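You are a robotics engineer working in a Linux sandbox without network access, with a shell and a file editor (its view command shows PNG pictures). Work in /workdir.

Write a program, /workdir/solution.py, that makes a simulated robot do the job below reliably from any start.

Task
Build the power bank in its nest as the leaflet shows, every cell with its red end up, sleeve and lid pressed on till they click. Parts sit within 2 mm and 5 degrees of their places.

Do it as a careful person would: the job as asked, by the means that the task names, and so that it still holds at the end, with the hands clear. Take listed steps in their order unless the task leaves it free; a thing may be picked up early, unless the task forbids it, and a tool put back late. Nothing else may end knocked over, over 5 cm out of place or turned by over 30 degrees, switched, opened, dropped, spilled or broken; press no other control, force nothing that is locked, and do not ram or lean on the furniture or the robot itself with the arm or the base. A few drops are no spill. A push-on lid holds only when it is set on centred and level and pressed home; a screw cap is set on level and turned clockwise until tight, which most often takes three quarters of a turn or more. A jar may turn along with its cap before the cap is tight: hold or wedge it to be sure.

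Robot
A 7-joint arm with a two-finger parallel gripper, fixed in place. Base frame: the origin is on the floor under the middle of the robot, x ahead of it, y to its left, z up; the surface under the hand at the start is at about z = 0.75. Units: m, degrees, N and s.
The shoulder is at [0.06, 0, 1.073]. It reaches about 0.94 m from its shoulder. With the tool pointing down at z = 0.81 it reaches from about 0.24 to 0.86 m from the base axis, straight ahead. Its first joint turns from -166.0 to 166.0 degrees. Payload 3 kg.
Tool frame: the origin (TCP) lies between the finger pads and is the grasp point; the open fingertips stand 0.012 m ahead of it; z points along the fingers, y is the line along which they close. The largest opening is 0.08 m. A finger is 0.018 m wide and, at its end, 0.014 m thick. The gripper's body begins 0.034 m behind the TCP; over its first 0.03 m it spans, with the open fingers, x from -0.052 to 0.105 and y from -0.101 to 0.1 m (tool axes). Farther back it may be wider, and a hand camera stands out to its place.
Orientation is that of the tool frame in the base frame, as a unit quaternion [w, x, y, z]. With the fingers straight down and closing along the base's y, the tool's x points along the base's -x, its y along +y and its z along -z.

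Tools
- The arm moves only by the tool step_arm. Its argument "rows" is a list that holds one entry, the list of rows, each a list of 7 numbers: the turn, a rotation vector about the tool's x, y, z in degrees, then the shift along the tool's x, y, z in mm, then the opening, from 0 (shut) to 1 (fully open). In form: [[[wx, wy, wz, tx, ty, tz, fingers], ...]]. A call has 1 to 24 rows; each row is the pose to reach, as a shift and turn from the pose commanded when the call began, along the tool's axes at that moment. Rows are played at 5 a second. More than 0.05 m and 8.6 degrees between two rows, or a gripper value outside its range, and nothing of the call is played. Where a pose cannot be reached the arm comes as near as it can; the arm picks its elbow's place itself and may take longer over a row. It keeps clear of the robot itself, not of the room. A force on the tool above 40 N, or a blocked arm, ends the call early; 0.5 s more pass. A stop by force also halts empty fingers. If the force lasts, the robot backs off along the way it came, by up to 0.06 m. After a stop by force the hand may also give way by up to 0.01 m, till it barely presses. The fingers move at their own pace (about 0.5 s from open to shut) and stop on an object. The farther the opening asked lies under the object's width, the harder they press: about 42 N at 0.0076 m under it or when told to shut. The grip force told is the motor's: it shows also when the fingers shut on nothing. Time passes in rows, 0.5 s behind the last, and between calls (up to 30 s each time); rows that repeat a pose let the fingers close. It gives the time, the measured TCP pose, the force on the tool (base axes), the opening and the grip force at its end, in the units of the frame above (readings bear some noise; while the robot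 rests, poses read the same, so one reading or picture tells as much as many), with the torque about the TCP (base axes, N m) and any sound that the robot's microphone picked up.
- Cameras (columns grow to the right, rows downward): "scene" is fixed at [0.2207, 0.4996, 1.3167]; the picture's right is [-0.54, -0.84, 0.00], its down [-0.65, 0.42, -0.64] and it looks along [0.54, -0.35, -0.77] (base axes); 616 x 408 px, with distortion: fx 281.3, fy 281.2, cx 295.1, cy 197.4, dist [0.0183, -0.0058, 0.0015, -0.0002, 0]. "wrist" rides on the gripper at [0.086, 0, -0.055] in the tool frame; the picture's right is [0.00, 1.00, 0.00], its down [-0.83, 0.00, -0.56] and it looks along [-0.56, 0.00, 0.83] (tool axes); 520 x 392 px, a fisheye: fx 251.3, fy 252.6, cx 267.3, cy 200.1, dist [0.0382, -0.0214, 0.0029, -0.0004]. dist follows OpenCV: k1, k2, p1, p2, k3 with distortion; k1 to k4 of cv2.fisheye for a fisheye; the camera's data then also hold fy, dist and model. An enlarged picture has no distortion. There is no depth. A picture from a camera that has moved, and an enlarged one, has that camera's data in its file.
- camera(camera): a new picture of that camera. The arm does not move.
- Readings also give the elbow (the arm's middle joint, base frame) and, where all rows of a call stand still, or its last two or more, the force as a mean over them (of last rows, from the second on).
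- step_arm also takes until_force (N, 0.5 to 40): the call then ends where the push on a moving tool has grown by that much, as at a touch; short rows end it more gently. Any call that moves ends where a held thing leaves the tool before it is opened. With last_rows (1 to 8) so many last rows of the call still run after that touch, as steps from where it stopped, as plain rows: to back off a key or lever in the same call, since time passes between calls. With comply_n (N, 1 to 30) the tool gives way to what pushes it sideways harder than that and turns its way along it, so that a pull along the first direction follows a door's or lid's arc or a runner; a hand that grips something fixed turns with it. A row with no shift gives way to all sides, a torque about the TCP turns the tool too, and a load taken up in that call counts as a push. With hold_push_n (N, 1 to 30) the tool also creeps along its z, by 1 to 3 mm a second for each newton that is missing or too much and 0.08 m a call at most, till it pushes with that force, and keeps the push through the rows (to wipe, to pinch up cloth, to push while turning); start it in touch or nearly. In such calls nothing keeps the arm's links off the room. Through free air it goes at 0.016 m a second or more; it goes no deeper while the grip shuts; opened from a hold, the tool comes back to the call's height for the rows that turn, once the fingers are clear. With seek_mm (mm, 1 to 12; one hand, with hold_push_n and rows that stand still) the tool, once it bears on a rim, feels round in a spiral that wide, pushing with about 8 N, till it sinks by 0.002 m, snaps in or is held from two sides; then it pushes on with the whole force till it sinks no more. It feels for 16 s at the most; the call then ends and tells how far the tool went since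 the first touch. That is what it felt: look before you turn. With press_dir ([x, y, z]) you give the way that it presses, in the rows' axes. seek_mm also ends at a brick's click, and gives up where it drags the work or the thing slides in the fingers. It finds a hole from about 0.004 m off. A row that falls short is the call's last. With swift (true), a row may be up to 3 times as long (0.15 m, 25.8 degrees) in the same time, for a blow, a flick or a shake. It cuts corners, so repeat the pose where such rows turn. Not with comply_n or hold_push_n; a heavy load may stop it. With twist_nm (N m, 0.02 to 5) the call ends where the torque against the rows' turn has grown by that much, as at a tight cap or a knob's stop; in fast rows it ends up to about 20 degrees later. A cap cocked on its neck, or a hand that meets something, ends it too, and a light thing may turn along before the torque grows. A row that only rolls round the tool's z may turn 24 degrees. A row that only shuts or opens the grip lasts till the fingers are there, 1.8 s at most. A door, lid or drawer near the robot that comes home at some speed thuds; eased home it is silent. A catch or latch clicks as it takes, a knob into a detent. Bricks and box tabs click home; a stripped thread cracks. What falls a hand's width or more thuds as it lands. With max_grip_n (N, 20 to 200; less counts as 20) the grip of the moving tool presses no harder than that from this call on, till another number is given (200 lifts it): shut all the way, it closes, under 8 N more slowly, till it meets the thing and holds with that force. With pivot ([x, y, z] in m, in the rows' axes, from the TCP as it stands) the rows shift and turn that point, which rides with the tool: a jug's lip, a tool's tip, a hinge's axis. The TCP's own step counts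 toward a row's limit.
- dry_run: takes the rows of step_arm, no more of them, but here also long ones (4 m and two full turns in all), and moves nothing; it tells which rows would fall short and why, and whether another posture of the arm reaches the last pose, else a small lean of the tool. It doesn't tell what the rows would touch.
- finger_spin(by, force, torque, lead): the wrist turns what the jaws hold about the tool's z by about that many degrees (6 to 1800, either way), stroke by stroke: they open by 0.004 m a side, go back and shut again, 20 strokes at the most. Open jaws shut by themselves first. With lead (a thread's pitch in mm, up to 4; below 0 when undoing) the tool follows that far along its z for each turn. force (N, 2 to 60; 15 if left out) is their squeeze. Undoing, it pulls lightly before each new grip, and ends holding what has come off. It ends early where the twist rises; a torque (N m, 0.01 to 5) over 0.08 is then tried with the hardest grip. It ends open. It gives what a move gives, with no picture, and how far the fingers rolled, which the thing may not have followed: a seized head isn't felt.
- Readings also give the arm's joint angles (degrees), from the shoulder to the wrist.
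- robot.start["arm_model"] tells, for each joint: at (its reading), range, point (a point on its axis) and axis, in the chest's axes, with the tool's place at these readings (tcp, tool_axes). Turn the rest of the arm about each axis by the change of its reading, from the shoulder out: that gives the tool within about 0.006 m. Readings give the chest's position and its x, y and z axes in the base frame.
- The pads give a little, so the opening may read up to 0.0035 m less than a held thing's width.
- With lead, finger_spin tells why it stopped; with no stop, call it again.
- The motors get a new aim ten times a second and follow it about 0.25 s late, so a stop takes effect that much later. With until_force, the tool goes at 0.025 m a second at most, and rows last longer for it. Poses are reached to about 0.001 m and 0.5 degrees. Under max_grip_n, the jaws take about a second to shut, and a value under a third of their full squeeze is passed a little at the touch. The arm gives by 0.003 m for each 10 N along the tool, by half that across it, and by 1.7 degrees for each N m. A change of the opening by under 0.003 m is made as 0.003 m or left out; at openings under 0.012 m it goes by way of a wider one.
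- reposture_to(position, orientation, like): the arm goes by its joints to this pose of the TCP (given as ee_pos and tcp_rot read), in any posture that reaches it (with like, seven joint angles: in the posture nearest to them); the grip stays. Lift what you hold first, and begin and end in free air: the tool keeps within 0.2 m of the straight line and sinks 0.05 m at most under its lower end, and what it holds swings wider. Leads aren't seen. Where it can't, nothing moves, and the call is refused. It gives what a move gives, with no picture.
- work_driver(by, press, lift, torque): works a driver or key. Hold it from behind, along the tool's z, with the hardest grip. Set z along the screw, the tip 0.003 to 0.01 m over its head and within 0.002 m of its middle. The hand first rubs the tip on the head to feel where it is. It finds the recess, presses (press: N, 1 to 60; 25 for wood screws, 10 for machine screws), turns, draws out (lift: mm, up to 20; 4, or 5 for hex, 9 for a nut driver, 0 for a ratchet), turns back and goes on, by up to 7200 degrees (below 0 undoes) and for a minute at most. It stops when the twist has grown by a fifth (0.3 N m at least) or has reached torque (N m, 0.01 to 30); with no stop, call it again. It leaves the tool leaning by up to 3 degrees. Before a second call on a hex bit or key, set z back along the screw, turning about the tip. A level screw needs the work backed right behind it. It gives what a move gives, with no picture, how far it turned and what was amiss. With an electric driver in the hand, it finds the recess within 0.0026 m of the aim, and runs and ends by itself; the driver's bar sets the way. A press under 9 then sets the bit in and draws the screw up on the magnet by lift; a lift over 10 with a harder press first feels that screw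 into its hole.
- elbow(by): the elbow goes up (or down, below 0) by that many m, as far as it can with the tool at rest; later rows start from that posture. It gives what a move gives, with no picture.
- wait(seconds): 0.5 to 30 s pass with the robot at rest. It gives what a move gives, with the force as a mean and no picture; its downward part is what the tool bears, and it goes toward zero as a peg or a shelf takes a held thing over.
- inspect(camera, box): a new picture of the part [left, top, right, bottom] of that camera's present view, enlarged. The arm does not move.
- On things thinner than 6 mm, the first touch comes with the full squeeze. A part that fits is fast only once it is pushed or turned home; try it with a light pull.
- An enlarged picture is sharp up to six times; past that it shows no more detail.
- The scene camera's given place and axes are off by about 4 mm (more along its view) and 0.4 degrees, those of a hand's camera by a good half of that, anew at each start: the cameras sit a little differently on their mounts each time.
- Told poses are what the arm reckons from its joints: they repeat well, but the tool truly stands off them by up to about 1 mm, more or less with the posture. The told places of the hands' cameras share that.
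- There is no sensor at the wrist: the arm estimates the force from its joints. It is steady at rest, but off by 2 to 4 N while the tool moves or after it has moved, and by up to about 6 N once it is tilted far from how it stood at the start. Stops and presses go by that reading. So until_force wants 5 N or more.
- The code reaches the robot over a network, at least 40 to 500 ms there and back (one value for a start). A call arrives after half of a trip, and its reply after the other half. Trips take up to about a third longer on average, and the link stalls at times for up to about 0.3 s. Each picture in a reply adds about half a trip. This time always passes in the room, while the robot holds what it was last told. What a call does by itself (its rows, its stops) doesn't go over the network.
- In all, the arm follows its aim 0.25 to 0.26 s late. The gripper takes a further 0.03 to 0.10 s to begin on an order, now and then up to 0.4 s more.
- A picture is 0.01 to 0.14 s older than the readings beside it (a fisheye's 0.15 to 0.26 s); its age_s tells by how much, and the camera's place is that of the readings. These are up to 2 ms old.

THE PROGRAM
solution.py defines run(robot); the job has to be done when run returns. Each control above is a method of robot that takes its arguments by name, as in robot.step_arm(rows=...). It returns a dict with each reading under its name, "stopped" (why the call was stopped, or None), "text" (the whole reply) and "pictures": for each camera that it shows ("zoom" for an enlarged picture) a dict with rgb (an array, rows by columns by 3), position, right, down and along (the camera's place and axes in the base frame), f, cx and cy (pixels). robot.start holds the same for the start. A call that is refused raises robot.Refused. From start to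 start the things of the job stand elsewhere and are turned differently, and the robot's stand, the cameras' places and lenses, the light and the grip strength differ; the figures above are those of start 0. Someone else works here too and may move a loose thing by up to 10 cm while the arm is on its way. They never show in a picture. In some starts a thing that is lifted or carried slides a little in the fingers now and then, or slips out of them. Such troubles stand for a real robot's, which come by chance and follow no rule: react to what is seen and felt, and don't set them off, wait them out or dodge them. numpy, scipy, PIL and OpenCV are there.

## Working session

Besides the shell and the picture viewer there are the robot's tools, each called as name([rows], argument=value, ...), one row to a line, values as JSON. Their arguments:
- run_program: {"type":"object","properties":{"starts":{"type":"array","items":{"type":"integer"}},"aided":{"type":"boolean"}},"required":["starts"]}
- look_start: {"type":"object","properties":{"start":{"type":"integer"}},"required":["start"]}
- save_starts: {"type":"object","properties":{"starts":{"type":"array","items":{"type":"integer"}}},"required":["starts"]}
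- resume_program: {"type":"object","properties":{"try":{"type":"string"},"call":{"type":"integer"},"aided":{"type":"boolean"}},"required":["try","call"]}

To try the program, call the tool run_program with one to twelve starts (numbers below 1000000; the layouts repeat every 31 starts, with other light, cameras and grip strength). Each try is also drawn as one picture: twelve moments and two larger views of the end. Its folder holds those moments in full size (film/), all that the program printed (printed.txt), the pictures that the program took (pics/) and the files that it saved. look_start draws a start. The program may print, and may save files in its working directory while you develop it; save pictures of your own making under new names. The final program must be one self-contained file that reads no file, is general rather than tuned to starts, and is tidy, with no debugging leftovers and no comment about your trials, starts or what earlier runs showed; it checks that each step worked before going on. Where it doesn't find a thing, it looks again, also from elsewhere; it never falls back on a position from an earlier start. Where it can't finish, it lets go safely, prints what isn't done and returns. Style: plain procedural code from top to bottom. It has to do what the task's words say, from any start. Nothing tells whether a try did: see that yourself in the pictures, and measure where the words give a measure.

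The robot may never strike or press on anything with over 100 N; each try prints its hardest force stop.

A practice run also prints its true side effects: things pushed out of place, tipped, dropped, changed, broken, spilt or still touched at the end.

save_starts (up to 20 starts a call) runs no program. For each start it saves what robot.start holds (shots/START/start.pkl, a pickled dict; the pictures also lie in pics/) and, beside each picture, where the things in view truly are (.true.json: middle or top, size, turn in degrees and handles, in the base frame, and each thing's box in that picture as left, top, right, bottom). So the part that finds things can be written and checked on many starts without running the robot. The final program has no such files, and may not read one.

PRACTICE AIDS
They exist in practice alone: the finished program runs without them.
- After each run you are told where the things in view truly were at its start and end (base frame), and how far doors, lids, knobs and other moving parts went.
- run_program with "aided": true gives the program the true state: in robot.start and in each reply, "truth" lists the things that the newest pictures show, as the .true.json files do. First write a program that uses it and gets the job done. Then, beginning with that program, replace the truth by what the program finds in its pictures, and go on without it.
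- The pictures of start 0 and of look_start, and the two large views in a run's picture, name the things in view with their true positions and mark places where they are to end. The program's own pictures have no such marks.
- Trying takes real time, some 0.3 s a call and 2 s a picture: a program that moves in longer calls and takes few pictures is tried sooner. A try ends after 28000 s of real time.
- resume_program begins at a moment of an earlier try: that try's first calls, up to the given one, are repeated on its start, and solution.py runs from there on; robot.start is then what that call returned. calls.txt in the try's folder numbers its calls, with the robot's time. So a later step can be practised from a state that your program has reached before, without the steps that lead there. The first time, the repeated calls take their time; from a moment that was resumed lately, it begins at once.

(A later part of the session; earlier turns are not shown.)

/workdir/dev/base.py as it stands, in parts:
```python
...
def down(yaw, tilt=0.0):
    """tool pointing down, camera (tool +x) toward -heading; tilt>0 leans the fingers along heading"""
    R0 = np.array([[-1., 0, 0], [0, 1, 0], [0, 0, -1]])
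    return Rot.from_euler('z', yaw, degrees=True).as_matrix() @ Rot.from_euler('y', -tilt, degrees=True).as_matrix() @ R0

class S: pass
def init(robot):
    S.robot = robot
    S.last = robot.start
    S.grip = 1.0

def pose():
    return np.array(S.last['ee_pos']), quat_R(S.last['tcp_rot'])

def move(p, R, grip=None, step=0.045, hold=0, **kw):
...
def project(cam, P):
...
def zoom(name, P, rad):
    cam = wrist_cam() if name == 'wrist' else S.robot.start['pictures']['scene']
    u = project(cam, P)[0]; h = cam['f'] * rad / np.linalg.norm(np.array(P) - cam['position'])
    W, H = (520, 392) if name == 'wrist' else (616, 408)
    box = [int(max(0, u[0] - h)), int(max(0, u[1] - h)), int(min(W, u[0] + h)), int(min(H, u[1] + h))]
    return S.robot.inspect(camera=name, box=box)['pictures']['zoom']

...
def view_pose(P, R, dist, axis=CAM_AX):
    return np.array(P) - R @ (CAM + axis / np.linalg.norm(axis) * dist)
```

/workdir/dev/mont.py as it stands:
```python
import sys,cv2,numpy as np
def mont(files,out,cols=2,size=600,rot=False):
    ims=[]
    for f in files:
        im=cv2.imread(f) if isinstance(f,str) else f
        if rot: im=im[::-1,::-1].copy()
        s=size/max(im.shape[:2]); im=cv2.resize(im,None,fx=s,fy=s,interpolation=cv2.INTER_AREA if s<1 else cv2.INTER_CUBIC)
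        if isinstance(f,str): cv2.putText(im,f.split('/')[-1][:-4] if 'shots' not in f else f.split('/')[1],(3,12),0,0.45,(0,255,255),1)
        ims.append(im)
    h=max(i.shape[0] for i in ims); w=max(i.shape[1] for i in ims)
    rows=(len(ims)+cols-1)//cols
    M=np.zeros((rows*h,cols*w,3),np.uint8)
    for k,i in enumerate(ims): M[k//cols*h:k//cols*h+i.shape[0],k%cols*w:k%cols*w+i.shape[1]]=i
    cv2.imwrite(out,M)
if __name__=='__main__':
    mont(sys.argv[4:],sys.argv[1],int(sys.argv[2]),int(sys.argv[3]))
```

View /workdir/pics/a.png

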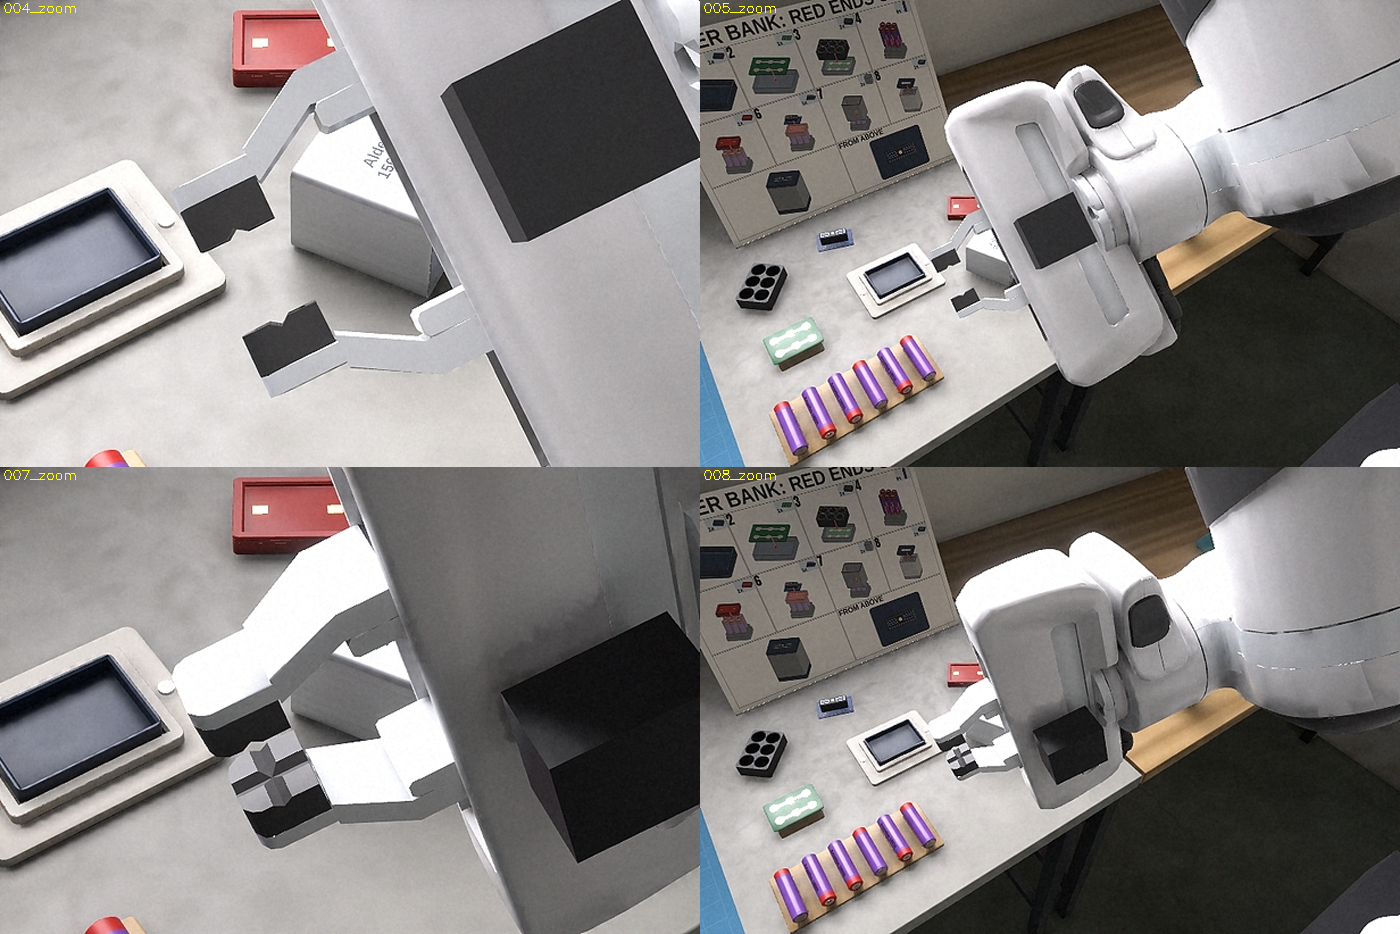

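View /workdir/pics/b.png

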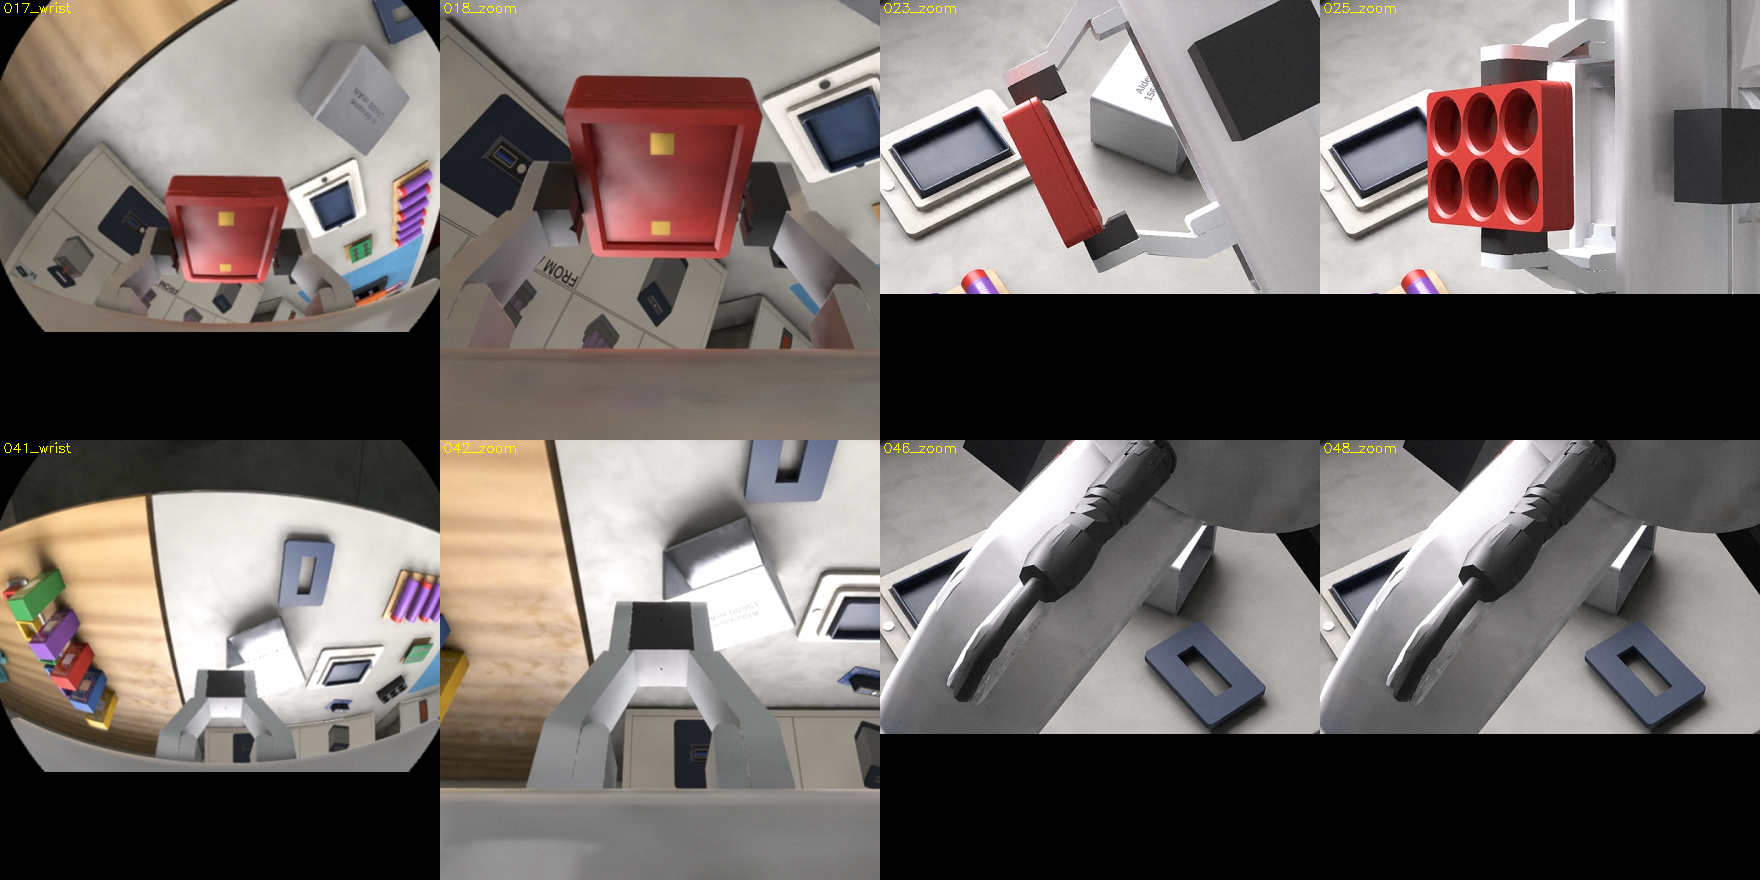

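```bash
cd /workdir && P=runs/005_start0/pics; python3 - <<'E'
import cv2,sys
sys.path.insert(0,'dev')
from mont import mont
P='runs/005_start0/pics/'
a=cv2.imread(P+'023_zoom.png')[20:400,120:500]; b=cv2.imread(P+'007_zoom.png')[130:370,130:370]; c=cv2.imread(P+'025_zoom.png')[30:400,90:460]
mont([a,b,c],'pics/a.png',3,560)
E
ls runs/005_start0/film
```

```text
00_0s.png
01_19s.png
02_24s.png
03_35s.png
04_48s.png
05_54s.png
06_66s.png
07_71s.png
08_84s.png
09_94s.png
10_100s.png
11_107s.png
```

View /workdir/pics/a.png

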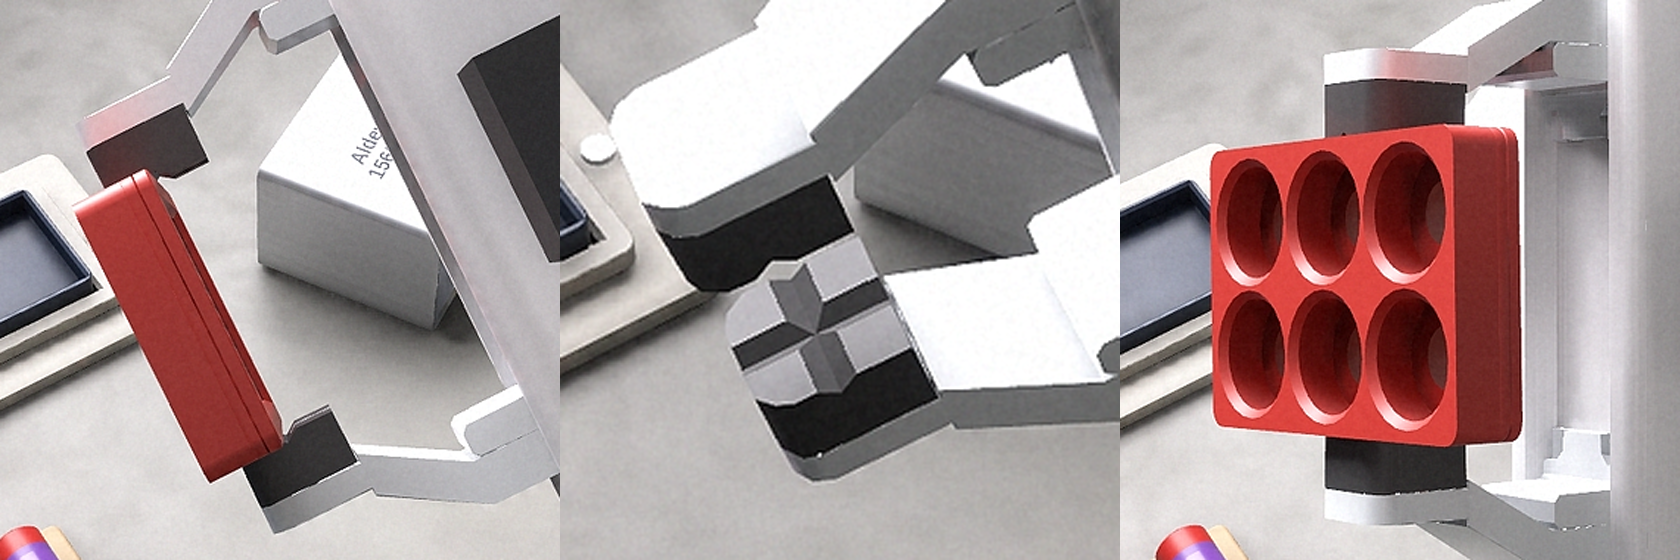

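```bash
cd /workdir
cat > dev/kin.py <<'E'
import json,pickle,numpy as np
from scipy.spatial.transform import Rotation as Rot
from base import down
M=pickle.load(open('/workdir/shots/0/start.pkl','rb'))['arm_model']
AT=np.radians(M['at']);RNG=np.radians(M['range']);PT=np.array(M['point'])+[0,0,1.073];AX=np.array(M['axis']);AX/=np.linalg.norm(AX,axis=1)[:,None]
def fk(q):
    R=np.eye(3);t=np.zeros(3);ps=[];axs=[]
    for i in range(7):
        ps.append(R@PT[i]+t);axs.append(R@AX[i])
        Ri=Rot.from_rotvec(AX[i]*(q[i]-AT[i])).as_matrix()
        t=R@(PT[i]-Ri@PT[i])+t;R=R@Ri
    return R@(np.array(M['tcp'])+[0,0,1.073])+t,R@np.array(M['tool_axes']).T,np.array(ps),np.array(axs)
def ik(p,R,q,fix=None):
    q=q.copy()
    for it in range(80):
        a,B,ps,axs=fk(q);e=np.r_[p-a,0.3*Rot.from_matrix(R@B.T).as_rotvec()]
        if np.linalg.norm(e)<1e-4: return q
        J=np.r_[np.cross(axs,a-ps).T,0.3*axs.T]
        if fix is not None: J[:,fix]=0
        dq=J.T@np.linalg.solve(J@J.T+1e-4*np.eye(6),e);dq*=min(1,0.3/np.abs(dq).max())
        q=np.clip(q+dq,RNG[:,0],RNG[:,1])
    return None
def layout(s):
    T={}
    for c in ('scene','wrist'):
        for t in json.load(open(f'/workdir/shots/{s}/pics/000_{c}.true.json'))['things']:
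            T[(t['name'],tuple(t['centre']))]=t
    L={n.split()[-1]:t for (n,c),t in T.items()};L['cells']=[t for (n,c),t in T.items() if n=='battery cell']
    yaw=L['cells'][0]['yaw']+90;Rz=Rot.from_euler('z',yaw,degrees=True).as_matrix()
    L['nest']=np.median([c['centre'] for c in L['cells']],0)-Rz@[-.14,.125,0];L['yaw']=yaw;L['R']=Rz
    return L
if __name__=='__main__':
    np.set_printoptions(precision=3,suppress=True,linewidth=200)
    allp=[]
    for s in range(31):
        L=layout(s);o=''
        for n in ('spacer','cap','board','sleeve','lid'):
            c=np.array(L[n]['centre']);r=np.hypot(c[0]-.06,c[1]);b=L['R'].T@(c-L['nest']);allp.append(b)
            if r>0.785:o+=f' {n} r={r:.3f} rel{(L[n]["yaw"]-np.degrees(np.arctan2(c[1],c[0]-.06))+90)%180-90:.0f}'
        n=L['R'].T@(L['nest']-[.06,0,0])
        print(s,n[:2],f"r={np.hypot(*n[:2]):.3f} plate {np.hypot(L['plate']['centre'][0]-.06,L['plate']['centre'][1]):.3f}",o)
    print(np.min(allp,0),np.max(allp,0))
    for s in (0,5,7,21,22,25):
        L=layout(s)
        for tag,b,R in (('pick0',[-.175,.04,.007],down(L['yaw']+180,-45)),('pick5',[-.175,.21,.007],down(L['yaw']+180,-45)),('vert180',[-.14,.04,.007],down(L['yaw']+180,0)),('place',[0,0,.078],down(L['yaw'],45))):
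            p=L['nest']+L['R']@b;az=np.arctan2(p[1],p[0]-.06);o=[]
            for q3 in (0,-30,30):
                for q7 in (-170,-45,90):
                    q=ik(p,R,np.r_[az,np.radians([40,q3,110,0,30,q7])],fix=2)
                    if q is not None: o.append(str(np.degrees(q).round().astype(int)));break
            print(s,tag,*o)
E
cd dev && python3 kin.py
```

```text
0 [0.605 0.335] r=0.692 plate 0.766  spacer r=0.858 rel-75 board r=0.823 rel46
1 [0.655 0.285] r=0.714 plate 0.774  spacer r=0.804 rel-6 board r=0.851 rel-40
2 [0.655 0.185] r=0.681 plate 0.717  spacer r=0.804 rel-7
3 [0.605 0.335] r=0.692 plate 0.763  spacer r=0.868 rel58
4 [0.655 0.185] r=0.681 plate 0.721  spacer r=0.810 rel-76 board r=0.794 rel44
5 [0.705 0.235] r=0.743 plate 0.789  cap r=0.887 rel77 lid r=0.854 rel-46
6 [0.555 0.335] r=0.648 plate 0.729 
7 [0.523 0.277] r=0.592 plate 0.666 
8 [0.705 0.185] r=0.729 plate 0.765  spacer r=0.794 rel73 board r=0.817 rel65
9 [0.605 0.185] r=0.633 plate 0.677 
10 [0.605 0.335] r=0.692 plate 0.766  spacer r=0.876 rel-88 board r=0.811 rel5
11 [0.655 0.285] r=0.715 plate 0.774  spacer r=0.852 rel81
12 [0.655 0.285] r=0.715 plate 0.774  cap r=0.807 rel-19 board r=0.807 rel56
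13 [0.605 0.185] r=0.633 plate 0.677 
14 [0.655 0.235] r=0.696 plate 0.746  spacer r=0.827 rel-48
15 [0.655 0.235] r=0.696 plate 0.746  spacer r=0.816 rel-27
16 [0.655 0.235] r=0.696 plate 0.744 
17 [0.555 0.285] r=0.624 plate 0.695 
18 [0.655 0.235] r=0.696 plate 0.746  spacer r=0.839 rel-12
19 [0.655 0.235] r=0.696 plate 0.746  spacer r=0.820 rel5 board r=0.794 rel-69
20 [0.605 0.285] r=0.669 plate 0.734  spacer r=0.831 rel12
21 [0.555 0.185] r=0.585 plate 0.635 
22 [0.605 0.385] r=0.717 plate 0.799  spacer r=0.859 rel-83
23 [0.605 0.336] r=0.692 plate 0.766  spacer r=0.839 rel86
24 [0.655 0.185] r=0.681 plate 0.721  cap r=0.852 rel7
25 [ 0.623 -0.422] r=0.752 plate 0.651  spacer r=0.844 rel-67 cap r=0.822 rel-87
26 [0.555 0.235] r=0.603 plate 0.664 
27 [0.605 0.185] r=0.633 plate 0.677 
28 [0.655 0.235] r=0.696 plate 0.746  spacer r=0.857 rel-38
29 [0.655 0.235] r=0.696 plate 0.746 
30 [0.655 0.285] r=0.715 plate 0.774  spacer r=0.873 rel-4 cap r=0.791 rel-31
[-0.192 -0.273 -0.008] [0.147 0.34  0.023]
0 pick0 [  44   34    0  123 -111   32  -31] [  73   39  -30  121 -106   17  -24] [  15   38   30  125 -116   46  -39]
0 pick5 [ 56  48   0  98 -83  36 -52] [ 81  53 -30 100 -58  20 -60] [  32   53   30   98 -100   53  -53]
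0 vert180 [  39   37    0  115    0   28 -141] [  70   43  -30  113   37   34 -165] [   8   43   30  113  -37   34 -117]
0 place [   2   41   30  107 -109   34  117]
5 pick0 [  28   36    0  118 -127   25  -30] [  68   52  -30  129   26  -28 -152] [  -2   40   30  121 -128   38  -43]
5 pick5 [ 42  46   0 100 -96  28 -51] [ 67  52 -30 100 -78  12 -52] [  17   51   30  101 -109   45  -55]
5 vert180 [  26   40    0  108    0   32 -154] [  55   46  -30  106   36   38 -177] [  -3   46   30  106  -36   38 -131]
5 place [ 30  54   0  81  99 -21 -78] [ 53  57 -30  92  86  -5 -43] [  -9   49   30   95 -110   25  104]
7 pick0 [  93   25    0  140 -117   36  -19] [ 124   29  -30  138 -117   24  -11] [  62   29   30  141 -120   48  -26]
7 pick5 [105  37   0 117 -91  38 -38] [133  42 -30 117 -76  22 -41] [  77   42   30  117 -102   53  -40]
7 vert180 [  85   27    0  136    0   17 -140] [ 120   32  -30  133   41   24 -170] [  49   32   30  133  -41   24 -111]
7 place [ 101   30  -30  121 -121   11 -207]
21 pick0 [  35   22    0  145 -135   35  -12] [  68   27  -30  143 -139   26    1] [   2   25   30  147 -135   44  -23]
21 pick5 [  51   32    0  127 -106   35  -30] [  80   37  -30  125 -100   20  -25] [  21   36   30  128 -112   49  -35]
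21 vert180 [  28   24    0  141    0   15 -152] [  65   30  -30  138   43   21 -182] [  -8   30   30  138  -43   21 -121]
21 place
22 pick0 [  48   37    0  117 -102   33  -37] [ 76  42 -30 116 -92  17 -34] [  20   42   30  118 -111   48  -43]
22 pick5 [ 59  53   0  88 -75  39 -59] [ 82  58 -30  91 -45  24 -71] [ 36  58  30  87 -96  55 -58]
22 vert180 [  42   41    0  107    0   32 -138] [  72   47  -30  105   36   38 -160] [  13   47   30  105  -36   38 -115]
22 place [ 32  40   0 100 -92  22 116] [ 57  45 -30 101 -74   8 113] [   8   45   30  101 -104   37  113]
25 pick0 [  2  35   0 120 110  31  34] [ 30  40 -30 122 116  46  41] [ -44   57   30  118  -75  -19 -178]
25 pick5 [ 17  27   0 136 140  31  16] [ 50  30 -30 139 138  40  30] [-16  32  30 133 146  21  -4]
25 vert180 [ 36  45 -30 109  36  36 118] [ -23   45   30  109  -36   36 -195]
25 place [  11   45    0   93   84   24 -109] [  34   50  -30   93  100   39 -108] [-13  49  30  95  57   9 -99]
```

```bash
cd /workdir && cat >> dev/base.py <<'E'

def spin(axis, angle):
    K = np.cross(np.eye(3), axis)
    a = np.radians(angle)[:, None, None]
    return np.eye(3) + np.sin(a) * K + (1 - np.cos(a)) * (K @ K)

def arm_frames(q):
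    m = S.robot.start['arm_model']; chest = np.array(S.robot.start['chest position'])
    R = np.tile(np.eye(3), (len(q), 1, 1)); t = np.zeros((len(q), 3)); pts = []; axs = []
    for i in range(7):
        point = np.array(m['point'][i]) + chest; axis = np.array(m['axis'][i]); axis /= np.linalg.norm(axis)
        pts.append(R @ point + t); axs.append(R @ axis)
        R = R @ spin(axis, q[:, i] - m['at'][i]); t = pts[-1] - R @ point
    return R @ (np.array(m['tcp']) + chest) + t, R @ np.array(m['tool_axes']).T, np.stack(pts, 1), np.stack(axs, 1)

def postures(p, R):
    rng = np.array(S.robot.start['arm_model']['range']); az = np.degrees(np.arctan2(p[1], p[0] - .06))
    q = np.array([[az - a, 40, a, 105, b, 35, c] for a in (-30, -15, 0, 15, 30) for b in (-100, 0, 100) for c in (-160, -45, 70)], float)
    for _ in range(50):
        tcp, B, pts, axs = arm_frames(q)
        e = np.c_[p - tcp, 0.3 * Rot.from_matrix(R @ B.transpose(0, 2, 1)).as_rotvec()]
        J = np.concatenate([np.cross(axs, tcp[:, None] - pts), 0.3 * axs], 2); J[:, 2] = 0
        dq = np.degrees(J @ np.linalg.solve(J.transpose(0, 2, 1) @ J + 1e-4 * np.eye(6), e[..., None]))[..., 0]
        q = np.clip(q + dq / np.maximum(1, np.abs(dq).max(1, keepdims=True) / 20), rng[:, 0], rng[:, 1])
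    q = q[np.linalg.norm(e, axis=1) < 5e-4]
    margin = np.minimum(q - rng[:, 0], rng[:, 1] - q)
    cost = (q[:, 2] / 30)**2 + (np.maximum(0, 25 - margin)**2).sum(1) / 100 + np.maximum(0, 20 - q[:, 5]) / 10 + np.abs(q - S.last['joint angles']).max(1) / 200
    return q[np.argsort(cost)], np.sort(cost)

def repost(p, R):
    q, c = postures(np.array(p), R)
    x, y, z, w = Rot.from_matrix(R).as_quat(); t0 = S.last['clock']
    S.last = S.robot.reposture_to(position=[float(v) for v in p], orientation=[float(v) for v in (w, x, y, z)], like=[float(v) for v in q[0]])
    print('repost', q[0].round(), round(c[0], 2), S.last['joint angles'], ((pose()[0] - p) * 1000).round(1), round(S.last['clock'] - t0, 1), S.last['stopped'])

def show(tag, r):
    extra = {k: v for k, v in r.items() if k not in ('stopped', 'clock', 'ee_pos', 'tcp_rot', 'contact_force', 'wrist_torque', 'opening', 'grasp_force', 'joint angles', 'elbow', 'chest position', 'chest axes', 'pictures', 'truth', 'text') and 'joints allow' not in k}
    print(tag, r['ee_pos'], r['contact_force'], r['opening'], r['grasp_force'], [round(a) for a in r['joint angles']], (r['stopped'] or '')[:50], extra)

def snap(tag, P=None, rad=0.06):
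    pic = zoom('wrist', P, rad) if P is not None else S.robot.camera(camera='wrist')['pictures']['wrist']
    S.n = getattr(S, 'n', 0) + 1
    pickle.dump(dict(pic=pic, pose=pose(), opening=S.last['opening']), open(f'{S.n:03d}_{tag}.pkl', 'wb'))
E
cat dev/base.py > solution.py; cat >> solution.py <<'E'

def run(robot):
    init(robot)
    def where(name):
        return np.array([t for t in robot.camera(camera='wrist')['truth'] if name in t['name']][-1]['centre'])
    N = np.array([0.665, 0.335, 0.765])
    for yaw, tilt, d in ((0, 0, .16), (-70, 0, .16), (90, 0, .16), (180, 0, .16), (90, -34, .17), (180, -45, .17), (90, 30, .17), (0, 30, .17), (0, 0, .25)):
        R = down(yaw, tilt); p = view_pose(N, R, d)
        repost(p + [0, 0, .08], R); show('v', move(p, R, hold=3)); snap('foot', N, 0.075); move(p + [0, 0, .08], R)
    repost([.6, .33, 1.0], down(20, -15)); snap('over')
    for name in ('plate', 'spacer', 'board', 'cap', 'lid', 'sleeve', 'battery'):
        for yaw, tilt in ((20, 0), (-60, 0), (200, -34), (60, 35)):
            if name == 'battery' and yaw == 60: yaw, tilt = 10, 35
            if yaw == 20: repost([.6, .33, 1.0], down(20, -15)); P = where(name)
            R = down(yaw, tilt); p = view_pose(P, R, 0.2 if name == 'sleeve' or tilt > 0 else .16)
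            if tilt == 0:
                r = np.hypot(p[0] - .06, p[1]); p[:2] -= (p[:2] - [.06, 0]) * max(0, 1 - .78 / r)
            repost(p + [0, 0, .1], R); show(name, move(p, R, hold=3)); P = where(name); snap(name, P, 0.07 if name == 'sleeve' else 0.05); move(p + [0, 0, .1], R)
E
```

```text
(no output)
```

run_program(starts=[0], aided=true)

```text
start 0: the program ran to its end; ended at 285 s after 192 calls; force stops 0; side effects: none; picture: runs/006_start0/film.png
truly, at the start (base frame, m): contact plate middle [0.64, 0.5, 0.762], turned -90.0 degrees; cell spacer middle [0.754, 0.505, 0.76], turned -39.0 degrees; battery cell middle [0.525, 0.545, 0.763], turned -90.0 degrees; battery cell middle [0.525, 0.511, 0.763], turned -90.0 degrees; battery cell middle [0.525, 0.477, 0.763], turned -90.0 degrees; battery cell middle [0.525, 0.443, 0.763], turned -90.0 degrees; battery cell middle [0.525, 0.409, 0.763], turned -90.0 degrees; battery cell middle [0.525, 0.375, 0.763], turned -90.0 degrees; contact cap middle [0.733, 0.162, 0.756], turned -122.0 degrees; socket board middle [0.791, 0.378, 0.758], turned 73.0 degrees; metal sleeve middle [0.61, 0.188, 0.776], turned 119.0 degrees; power bank lid middle [0.5, 0.136, 0.755], turned 1.0 degrees; charger box middle [0.51, -0.093, 0.786], turned -87.0 degrees; charger box middle [0.572, -0.093, 0.786], turned -83.0 degrees; charger box middle [0.634, -0.093, 0.786], turned -86.0 degrees; charger box middle [0.696, -0.093, 0.786], turned -93.0 degrees
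truly, at the end (base frame, m): contact plate middle [0.64, 0.5, 0.762], turned -90.0 degrees; cell spacer middle [0.754, 0.505, 0.76], turned -39.0 degrees; battery cell middle [0.525, 0.545, 0.763], turned -90.0 degrees; battery cell middle [0.525, 0.511, 0.763], turned -90.0 degrees; battery cell middle [0.525, 0.477, 0.763], turned -90.0 degrees; battery cell middle [0.525, 0.443, 0.763], turned -90.0 degrees; battery cell middle [0.525, 0.409, 0.763], turned -90.0 degrees; battery cell middle [0.525, 0.375, 0.763], turned -90.0 degrees; contact cap middle [0.733, 0.162, 0.756], turned -122.0 degrees; socket board middle [0.791, 0.378, 0.758], turned 73.0 degrees; metal sleeve middle [0.61, 0.188, 0.776], turned 119.0 degrees; power bank lid middle [0.5, 0.136, 0.755], turned 1.0 degrees; power bank foot middle [0.665, 0.335, 0.762], turned -90.0 degrees
0.0 [42, 14, -21, 145, 164, 12, 21]  {'mean force': [1.45, 4.58, 1.75]}
repost [   5.  -13.    0.  160.   70.   30. -117.] 1.89 [8.3, -13.0, -3.1, 160.1, 69.7, 29.4, -116.6] [-0.1 -0.4  0. ] 4.0 None
lid [0.4574, 0.0625, 0.8298] [1.6, 4.3, 0.9] 0.08 0.1 [10, 7, -4, 154, 96, 28, -145]  {'mean force': [1.43, 3.72, 0.75]}
repost [31. 27.  0. 88.  3. 79. 10.] 0.63 [31.2, 27.4, -0.7, 88.4, 3.0, 78.8, 9.6] [0.3 0.5 0.1] 3.8 None
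repost [ 19.   7.   0. 123.   0.  50.  -1.] 0.17 [19.9, 6.8, -1.2, 123.2, 0.3, 50.1, -1.6] [-0.2 -0.4  0.1] 2.2 None
sleeve [0.5852, 0.1792, 0.8857] [1.6, 1.8, 0.9] 0.08 0.1 [20, 17, -1, 126, 0, 36, -2]  {'mean force': [1.28, 1.67, 0.24]}
repost [ 21.  10.   0. 118.   0.  51.  81.] 0.41 [25.5, 10.4, -4.2, 118.2, 1.2, 51.6, 80.5] [ 0.3 -0.1  0.2] 2.9 None
sleeve [0.5968, 0.2112, 0.8857] [2.5, -0.1, -0.3] 0.08 0.0 [21, 20, 0, 122, 0, 38, 82]  {'mean force': [2.08, -0.13, -0.19]}
repost [  21.    0.    0.  148.   12.   -2. -191.] 4.08 [6.2, 0.0, 14.7, 148.3, 12.2, -2.4, -191.2] [-0.1 -0.3 -0. ] 7.3 None
sleeve [0.5729, 0.1747, 0.8826] [0.7, 2.6, 2.1] 0.08 0.1 [9, 17, 12, 147, 9, -18, -190]  {'mean force': [0.61, 2.38, 1.96]}
repost [  10.    1.    0.  141.   65.   29. -105.] 0.43 [1.2, 1.5, 9.1, 140.8, 64.5, 28.8, -105.5] [ 0.1 -0.3 -0.5] 2.8 None
sleeve [0.5672, 0.114, 0.8514] [0.0, 3.5, 0.7] 0.08 0.0 [1, 16, 11, 137, 83, 23, -126]  {'mean force': [0.21, 3.33, 0.29]}
repost [31. 27.  0. 88.  3. 79. 10.] 0.57 [31.9, 27.5, -1.5, 88.3, 3.3, 78.9, 9.3] [ 0.3  0.4 -0.3] 3.6 None
repost [ 39.  17.   0. 117.   0.  46.  19.] 0.16 [38.6, 16.7, 0.4, 116.9, -0.3, 46.3, 19.3] [-0.1  0.2  0.2] 1.9 None
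battery [0.5208, 0.3736, 0.8397] [-1.0, 0.7, 1.1] 0.08 0.0 [38, 27, 1, 118, -1, 35, 20]  {'mean force': [-0.68, 0.65, 0.42]}
repost [ 54.  18. -15. 116.   6.  47.  95.] 0.64 [50.2, 18.0, -11.4, 115.5, 4.7, 47.2, 96.1] [ 0.2  0.1 -0.5] 2.7 None
battery [0.5231, 0.3794, 0.8409] [-0.1, 1.4, 0.8] 0.08 0.0 [51, 28, -11, 117, 9, 36, 93]  {'mean force': [-0.03, 1.42, 0.72]}
repost [ 34.  10.   0. 135. -78.   8. -90.] 2.11 [37.0, 10.1, -2.6, 135.1, -78.0, 8.0, -89.7] [ 0.1 -0.2 -0. ] 5.3 None
battery [0.4878, 0.362, 0.8295] [-0.2, 2.3, 0.7] 0.08 0.1 [34, 25, 1, 126, -113, 10, -54]  {'mean force': [-0.08, 2.48, 1.03]}
repost [ 41.   3.   0. 141. -76.  18. 102.] 1.8 [41.6, 3.4, -0.4, 141.3, -76.5, 17.5, 102.0] [-0.4  0.3  0.2] 5.4 None
battery [0.4414, 0.3594, 0.8374] [-0.7, 2.8, 1.1] 0.08 0.1 [105, 38, -60, 145, -31, -14, 81]  {'mean force': [-0.03, 2.94, 0.84]}
```

```bash
cd /workdir; head -40 runs/006_start0/printed.txt | cut -c1-135; ls runs/006_start0 | tr '\n' ' '; python3 - <<'E'
import glob,pickle,sys
sys.path.insert(0,'dev')
from mont import mont
F=sorted(glob.glob('runs/006_start0/**/*.pkl',recursive=True))
ims=[pickle.load(open(f,'rb'))['pic']['rgb'][...,::-1].copy() for f in F]
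mont([ims[i] for i in (4,6,13,16,24,29,33,37)],'pics/a.png',4,480)
E
```

```text
repost [29. 33.  0. 93.  0. 53. 29.] 0.26 [27.8, 33.4, 1.6, 93.1, -1.1, 53.6, 29.8] [0.  0.7 0.1] 2.3 None
v [0.6607, 0.3341, 0.8417] [3.0, 2.1, -1.7] 0.08 0.2 [28, 40, 2, 94, -1, 45, 30]  {'mean force': [2.44, 2.02, -1.21]}
repost [ 42.  35. -15.  92.  11.  55.  93.] 0.57 [41.4, 34.9, -14.5, 92.0, 9.9, 54.4, 93.6] [-0.2  0.3 -0.2] 2.4 None
v [0.6632, 0.3389, 0.8423] [0.7, 1.0, 0.6] 0.08 0.1 [40, 42, -13, 92, 12, 47, 93]  {'mean force': [1.03, 1.04, 0.0]}
repost [ 29.  34.   0.  93.   0.  54. -61.] 0.77 [28.6, 33.6, 0.1, 92.8, -0.1, 53.6, -61.3] [ 0.  -0.1 -0.2] 4.6 None
v [0.6652, 0.3302, 0.842] [0.1, 0.4, 1.0] 0.08 0.0 [28, 41, 1, 94, 0, 46, -61]  {'mean force': [0.59, 0.51, 0.12]}
repost [  29.   35.    0.   91.    0.   54. -151.] 0.45 [27.8, 34.7, 1.3, 91.0, -1.1, 54.4, -150.5] [-0.3  0.6  0. ] 3.0 None
v [0.6695, 0.3347, 0.8421] [1.6, -0.3, 0.4] 0.08 0.0 [27, 42, 2, 92, -2, 46, -150]  {'mean force': [2.13, -0.03, -0.16]}
repost [ 39.  56.   0.  54. -26.  93. -47.] 0.52 [39.9, 55.6, -1.4, 54.8, -24.7, 91.9, -47.2] [-0.1  0.   0.3] 3.3 None
v [0.6649, 0.3743, 0.8414] [0.6, 2.2, 0.4] 0.08 0.0 [40, 62, -1, 54, -25, 87, -45]  {'mean force': [1.01, 1.65, 0.37]}
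repost [ 31.  23.   0. 118. -94.  21. -63.] 0.36 [31.5, 22.6, -1.0, 118.3, -94.0, 20.7, -62.8] [-0.3  0.3 -0.2] 2.7 None
v [0.612, 0.3347, 0.8325] [0.8, 4.5, 1.3] 0.08 0.1 [32, 33, -1, 114, -107, 22, -48]  {'mean force': [0.7, 4.56, 1.18]}
repost [  21.   28.    0.  106.   43.   43. -101.] 0.69 [19.4, 28.3, 1.3, 106.4, 43.0, 42.5, -101.2] [ 0.2 -0.1  0.1] 4.2 None
v [0.6643, 0.2839, 0.8341] [2.3, 2.0, -0.7] 0.08 0.1 [19, 37, 2, 105, 47, 37, -107]  {'mean force': [1.98, 1.73, -0.75]}
repost [ 30.  22.   0. 119. -52.  19.  77.] 1.04 [31.9, 22.3, -2.1, 119.5, -50.5, 17.9, 75.8] [ 0.1 -0.1  0.6] 5.1 None
v [0.6135, 0.335, 0.8334] [0.6, 3.8, -1.2] 0.08 0.1 [35, 33, -7, 115, -63, 12, 90]  {'mean force': [0.57, 3.74, -0.96]}
repost [ 31.  20.   0. 102.   0.  57.  31.] 0.26 [30.7, 20.3, 0.7, 102.4, -0.2, 57.2, 31.5] [-0.4 -0.5 -0.3] 2.0 None
v [0.6102, 0.3355, 0.9168] [0.1, 1.9, 1.0] 0.08 0.1 [31, 27, 1, 105, 0, 48, 32]  {'mean force': [0.19, 1.98, 0.54]}
repost [31. 27.  0. 88.  3. 79. 10.] 0.11 [30.2, 27.5, 0.5, 88.3, 2.7, 78.9, 9.7] [0.6 0.2 0.1] 1.4 None
repost [31. 27.  0. 88.  3. 79. 10.] 0.0 [30.2, 27.5, 0.5, 88.3, 2.7, 78.9, 9.8] [ 0.5  0.3 -0.1] 1.2 None
repost [41. 48.  0. 66.  0. 66. 21.] 0.11 [39.6, 47.5, 2.0, 66.4, -1.5, 66.1, 21.4] [-0.8  0.1  0.1] 1.9 None
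plate [0.6363, 0.4982, 0.8387] [-0.5, 2.4, -2.1] 0.08 0.0 [40, 55, 2, 68, -2, 57, 22]  {'mean force': [-0.12, 2.24, -2.14]}
repost [ 50.  50. -15.  64.  12.  68.  96.] 0.65 [48.6, 49.7, -12.3, 63.5, 10.3, 67.9, 96.6] [-0.1  0.1 -0.2] 2.7 None
plate [0.6385, 0.5036, 0.839] [2.0, 1.6, -0.2] 0.08 0.1 [48, 57, -11, 65, 11, 58, 96]  {'mean force': [1.59, 1.49, 0.29]}
repost [  27.   33.   15.  103.  -59.   21. -111.] 1.29 [27.2, 33.0, 14.7, 103.2, -58.0, 20.5, -111.9] [0.1 0.  0.3] 5.7 None
plate [0.6027, 0.4865, 0.8282] [1.3, 2.1, 2.1] 0.08 0.0 [34, 44, 6, 98, -70, 15, -98]  {'mean force': [0.87, 3.1, 1.88]}
repost [ 55.  26. -15. 113.  65.  18. -76.] 1.09 [54.7, 26.0, -14.7, 112.7, 65.2, 17.5, -75.9] [-0.4 -0.1 -0.3] 3.8 None
plate [0.598, 0.426, 0.8367] [-0.8, 2.9, 0.2] 0.08 0.1 [48, 38, -7, 106, 83, 13, -95]  {'mean force': [-0.15, 2.93, 0.4]}
repost [31. 27.  0. 88.  3. 79. 10.] 0.42 [30.7, 27.5, -0.2, 88.2, 3.0, 79.2, 9.5] [ 0.  -0.1  0.2] 2.9 None
repost [36. 53.  0. 56.  0. 70. 16.] 0.16 [36.1, 53.5, 0.1, 56.0, -0.3, 70.6, 16.4] [0.2 0.1 0.2] 2.0 None
spacer [0.6897, 0.4599, 0.8369] [-0.3, 1.2, 3.0] 0.08 0.0 [36, 60, 0, 59, 0, 61, 16]  {'mean force': [0.05, 1.2, 1.99]}
repost [36. 53.  0. 56.  0. 70. 96.] 0.45 [37.6, 53.2, -2.1, 56.7, 1.6, 70.1, 95.8] [-0.4 -0.3 -0.5] 2.8 None
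spacer [0.6879, 0.4627, 0.8377] [0.2, 2.2, 0.8] 0.08 0.0 [37, 60, -2, 58, 2, 61, 96]  {'mean force': [0.77, 1.96, 0.3]}
repost [  37.   46.    0.   82.  -26.   21. -141.] 1.19 [34.3, 46.5, 2.7, 81.4, -29.7, 21.6, -139.7] [ 0.2 -0.7  0.5] 6.5 None
spacer [0.7165, 0.4919, 0.8257] [0.1, 3.0, 1.6] 0.08 0.0 [38, 58, -2, 77, -30, 14, -136]  {'mean force': [0.21, 3.26, 1.58]}
repost [ 34.  39.   0.  91.  41.  23. -61.] 0.39 [33.8, 39.2, -0.4, 91.1, 41.2, 23.2, -60.8] [-0.1  0.1  0.4] 2.7 None
spacer [0.7119, 0.4314, 0.8342] [0.4, 2.4, 0.7] 0.08 0.0 [31, 50, 5, 87, 48, 16, -71]  {'mean force': [0.62, 2.96, 0.69]}
repost [31. 27.  0. 88.  3. 79. 10.] 0.36 [30.4, 27.4, 0.2, 88.5, 2.7, 78.7, 9.9] [ 0.5 -0.3 -0.1] 2.6 None
repost [27. 53.  0. 56.  0. 70.  7.] 0.16 [27.8, 53.8, -0.9, 55.7, 0.7, 70.8, 7.0] [ 0.3 -0.7 -0.1] 2.0 None
board [0.7523, 0.3599, 0.8353] [0.3, 0.7, -1.6] 0.08 0.1 [28, 61, 0, 58, 1, 61, 7]  {'mean force': [0.77, 0.64, -1.3]}
001_foot.pkl 002_foot.pkl 003_foot.pkl 004_foot.pkl 005_foot.pkl 006_foot.pkl 007_foot.pkl 008_foot.pkl 009_foot.pkl 010_over.pkl 011_plate.pkl 012_plate.pkl 013_plate.pkl 014_plate.pkl 015_spacer.pkl 016_spacer.pkl 017_spacer.pkl 018_spacer.pkl 019_board.pkl 020_board.pkl 021_board.pkl 022_board.pkl 023_cap.pkl 024_cap.pkl 025_cap.pkl 026_cap.pkl 027_lid.pkl 028_lid.pkl 029_lid.pkl 030_lid.pkl 031_sleeve.pkl 032_sleeve.pkl 033_sleeve.pkl 034_sleeve.pkl 035_battery.pkl 036_battery.pkl 037_battery.pkl 038_battery.pkl calls.txt film film.png pics printed.txt solution.py 
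```

View /workdir/pics/a.png

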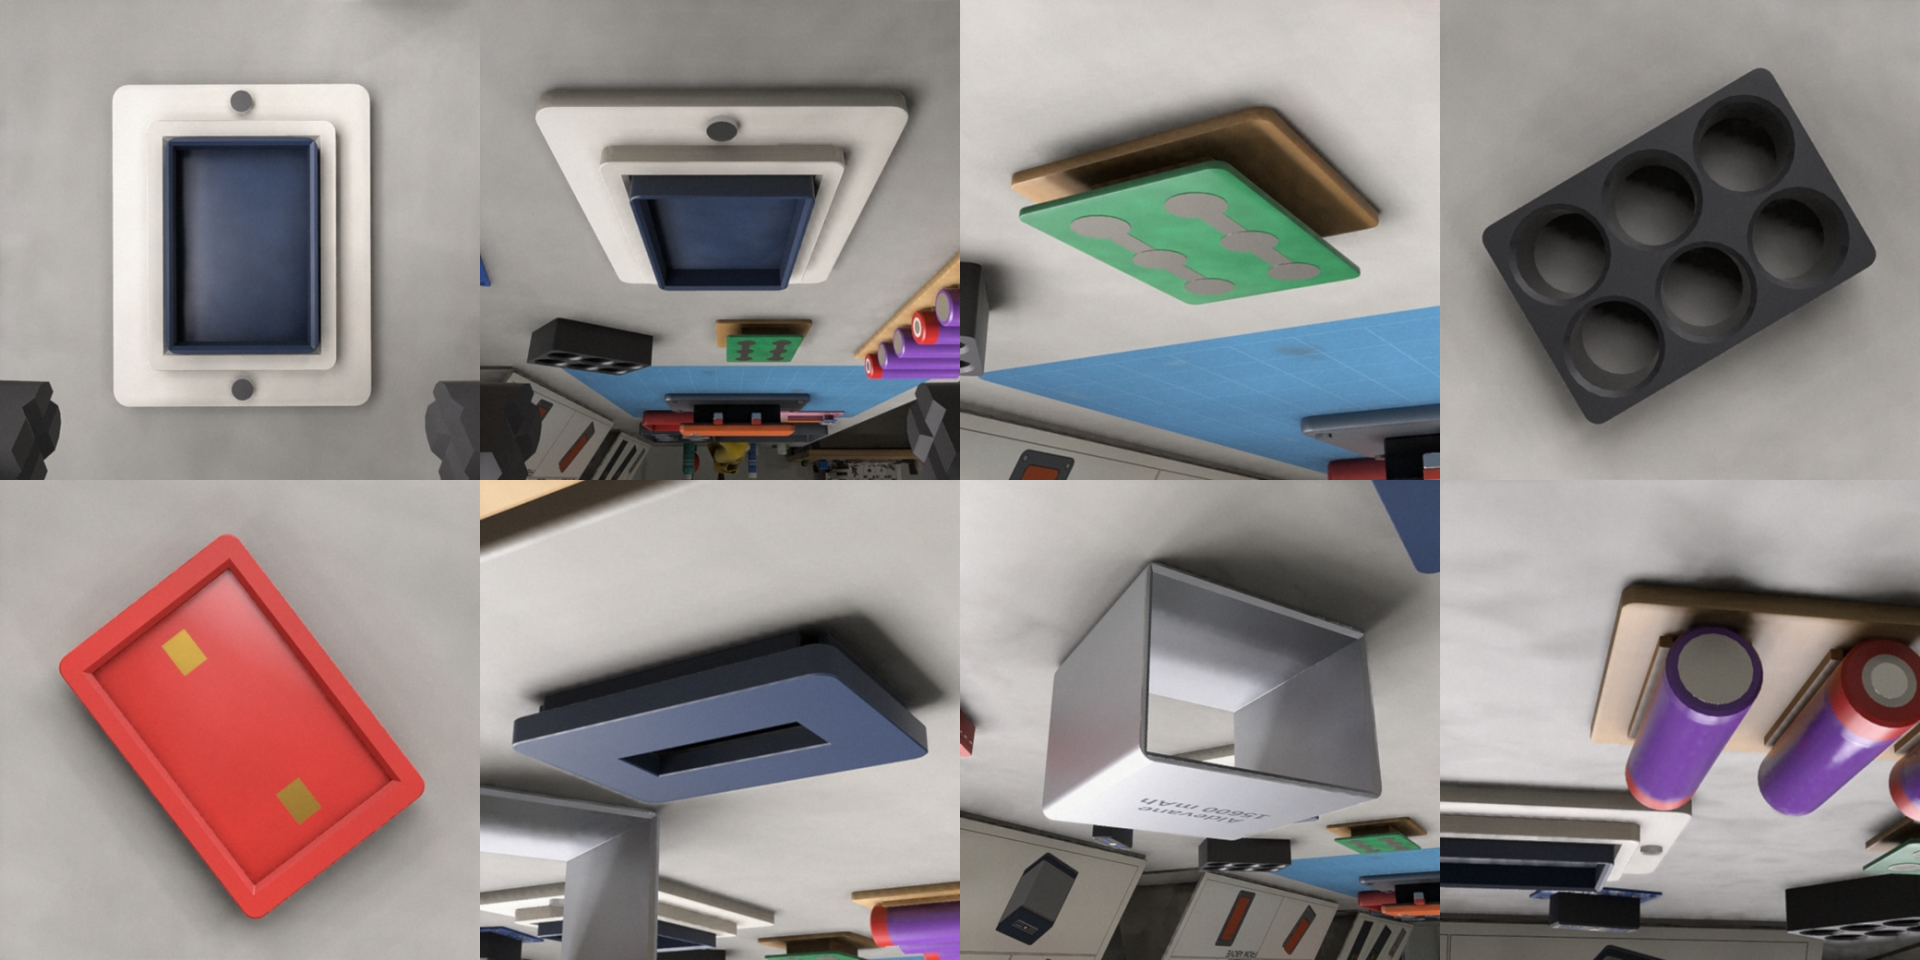

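```bash
cd /workdir
cd dev && cat > rect.py <<'E'
import glob,pickle,numpy as np,cv2
from base import project
from mont import mont
from scipy.spatial.transform import Rotation as Rot
F=sorted(glob.glob('../runs/006_start0/*.pkl'));D=[pickle.load(open(f,'rb')) for f in F]
def rect(pic,c,yaw,h):
    n=600;g=(np.arange(n)-n/2)*2*h/n;X,Y=np.meshgrid(g,g)
    P=np.stack([X,-Y,0*X],-1).reshape(-1,3)/1000@Rot.from_euler('z',yaw,degrees=True).as_matrix().T+c
    u=project(pic,P).reshape(n,n,2).astype(np.float32)
    im=cv2.remap(pic['rgb'][...,::-1].copy(),u[...,0],u[...,1],cv2.INTER_CUBIC)
    im=(255*(im/255.)**0.7).astype(np.uint8)
    for k in range(-h//5*5,h,5):
        p=int(k*n/2/h+n/2);L=10 if k%10==0 else 5
        cv2.line(im,(p,n//2-L),(p,n//2+L),(0,255,255),1);cv2.line(im,(n//2-L,p),(n//2+L,p),(0,255,255),1)
        if k%10==0: cv2.putText(im,str(k),(p-8,n//2+22),0,.35,(0,255,255));cv2.putText(im,str(k),(n//2+12,p+4),0,.35,(0,255,255))
    return im[70:-70]
mont([rect(D[4]['pic'],[.665,.335,.756],90,62),rect(D[12]['pic'],[.64,.5,.763],90,40),rect(D[16]['pic'],[.754,.505,.77],-39,40),rect(D[20]['pic'],[.791,.378,.767],73,40),rect(D[24]['pic'],[.733,.162,.762],58,40),rect(D[28]['pic'],[.5,.136,.761],1,42)],'../pics/a.png',3,600)
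print({k:v for k,v in D[4]['pic'].items() if k!='rgb'})
for d in D[:9]:
    p,R=d['pose'];c=d['pic'];print((R.T@(c['position']-p)*1000).round(2),(R.T@c['along']).round(4),(R.T@c['right']).round(4))
E
python3 rect.py
```

```text
{'position': array([0.665 , 0.3341, 0.9352]), 'right': array([-1.0e+00,  2.9e-03,  5.0e-04]), 'down': array([2.9e-03, 1.0e+00, 8.0e-04]), 'along': array([-5.e-04,  8.e-04, -1.e+00]), 'f': 518.2, 'cx': 263.2, 'cy': 261.5, 'age_s': 0.231}
[ 85.4   0.1 -55. ] [-0.5644  0.0016  0.8255] [ 0.0012  1.     -0.0012]
[ 85.67   0.21 -54.92] [-0.5617  0.0025  0.8274] [ 9.0e-04  1.0e+00 -2.6e-03]
[ 85.75  -0.14 -54.74] [-5.637e-01 -6.000e-04  8.260e-01] [0.0025 1.     0.0025]
[ 8.581e+01 -2.000e-02 -5.493e+01] [-5.602e-01  8.000e-04  8.284e-01] [ 1.e-03  1.e+00 -3.e-04]
[ 8.598e+01 -7.000e-02 -5.498e+01] [-0.5628 -0.0014  0.8266] [-2.0e-04  1.0e+00  1.5e-03]
[ 86.08   0.27 -54.96] [-0.5596 -0.0009  0.8288] [-1.e-03  1.e+00  3.e-04]
[ 85.46  -0.32 -54.85] [-5.633e-01 -7.000e-04  8.263e-01] [5.0e-04 1.0e+00 1.2e-03]
[ 85.44  -0.34 -54.79] [-0.5636  0.0021  0.826 ] [ 7.e-04  1.e+00 -2.e-03]
[ 85.51   0.13 -55.03] [-5.644e-01  7.000e-04  8.255e-01] [ 9.e-04  1.e+00 -3.e-04]
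```

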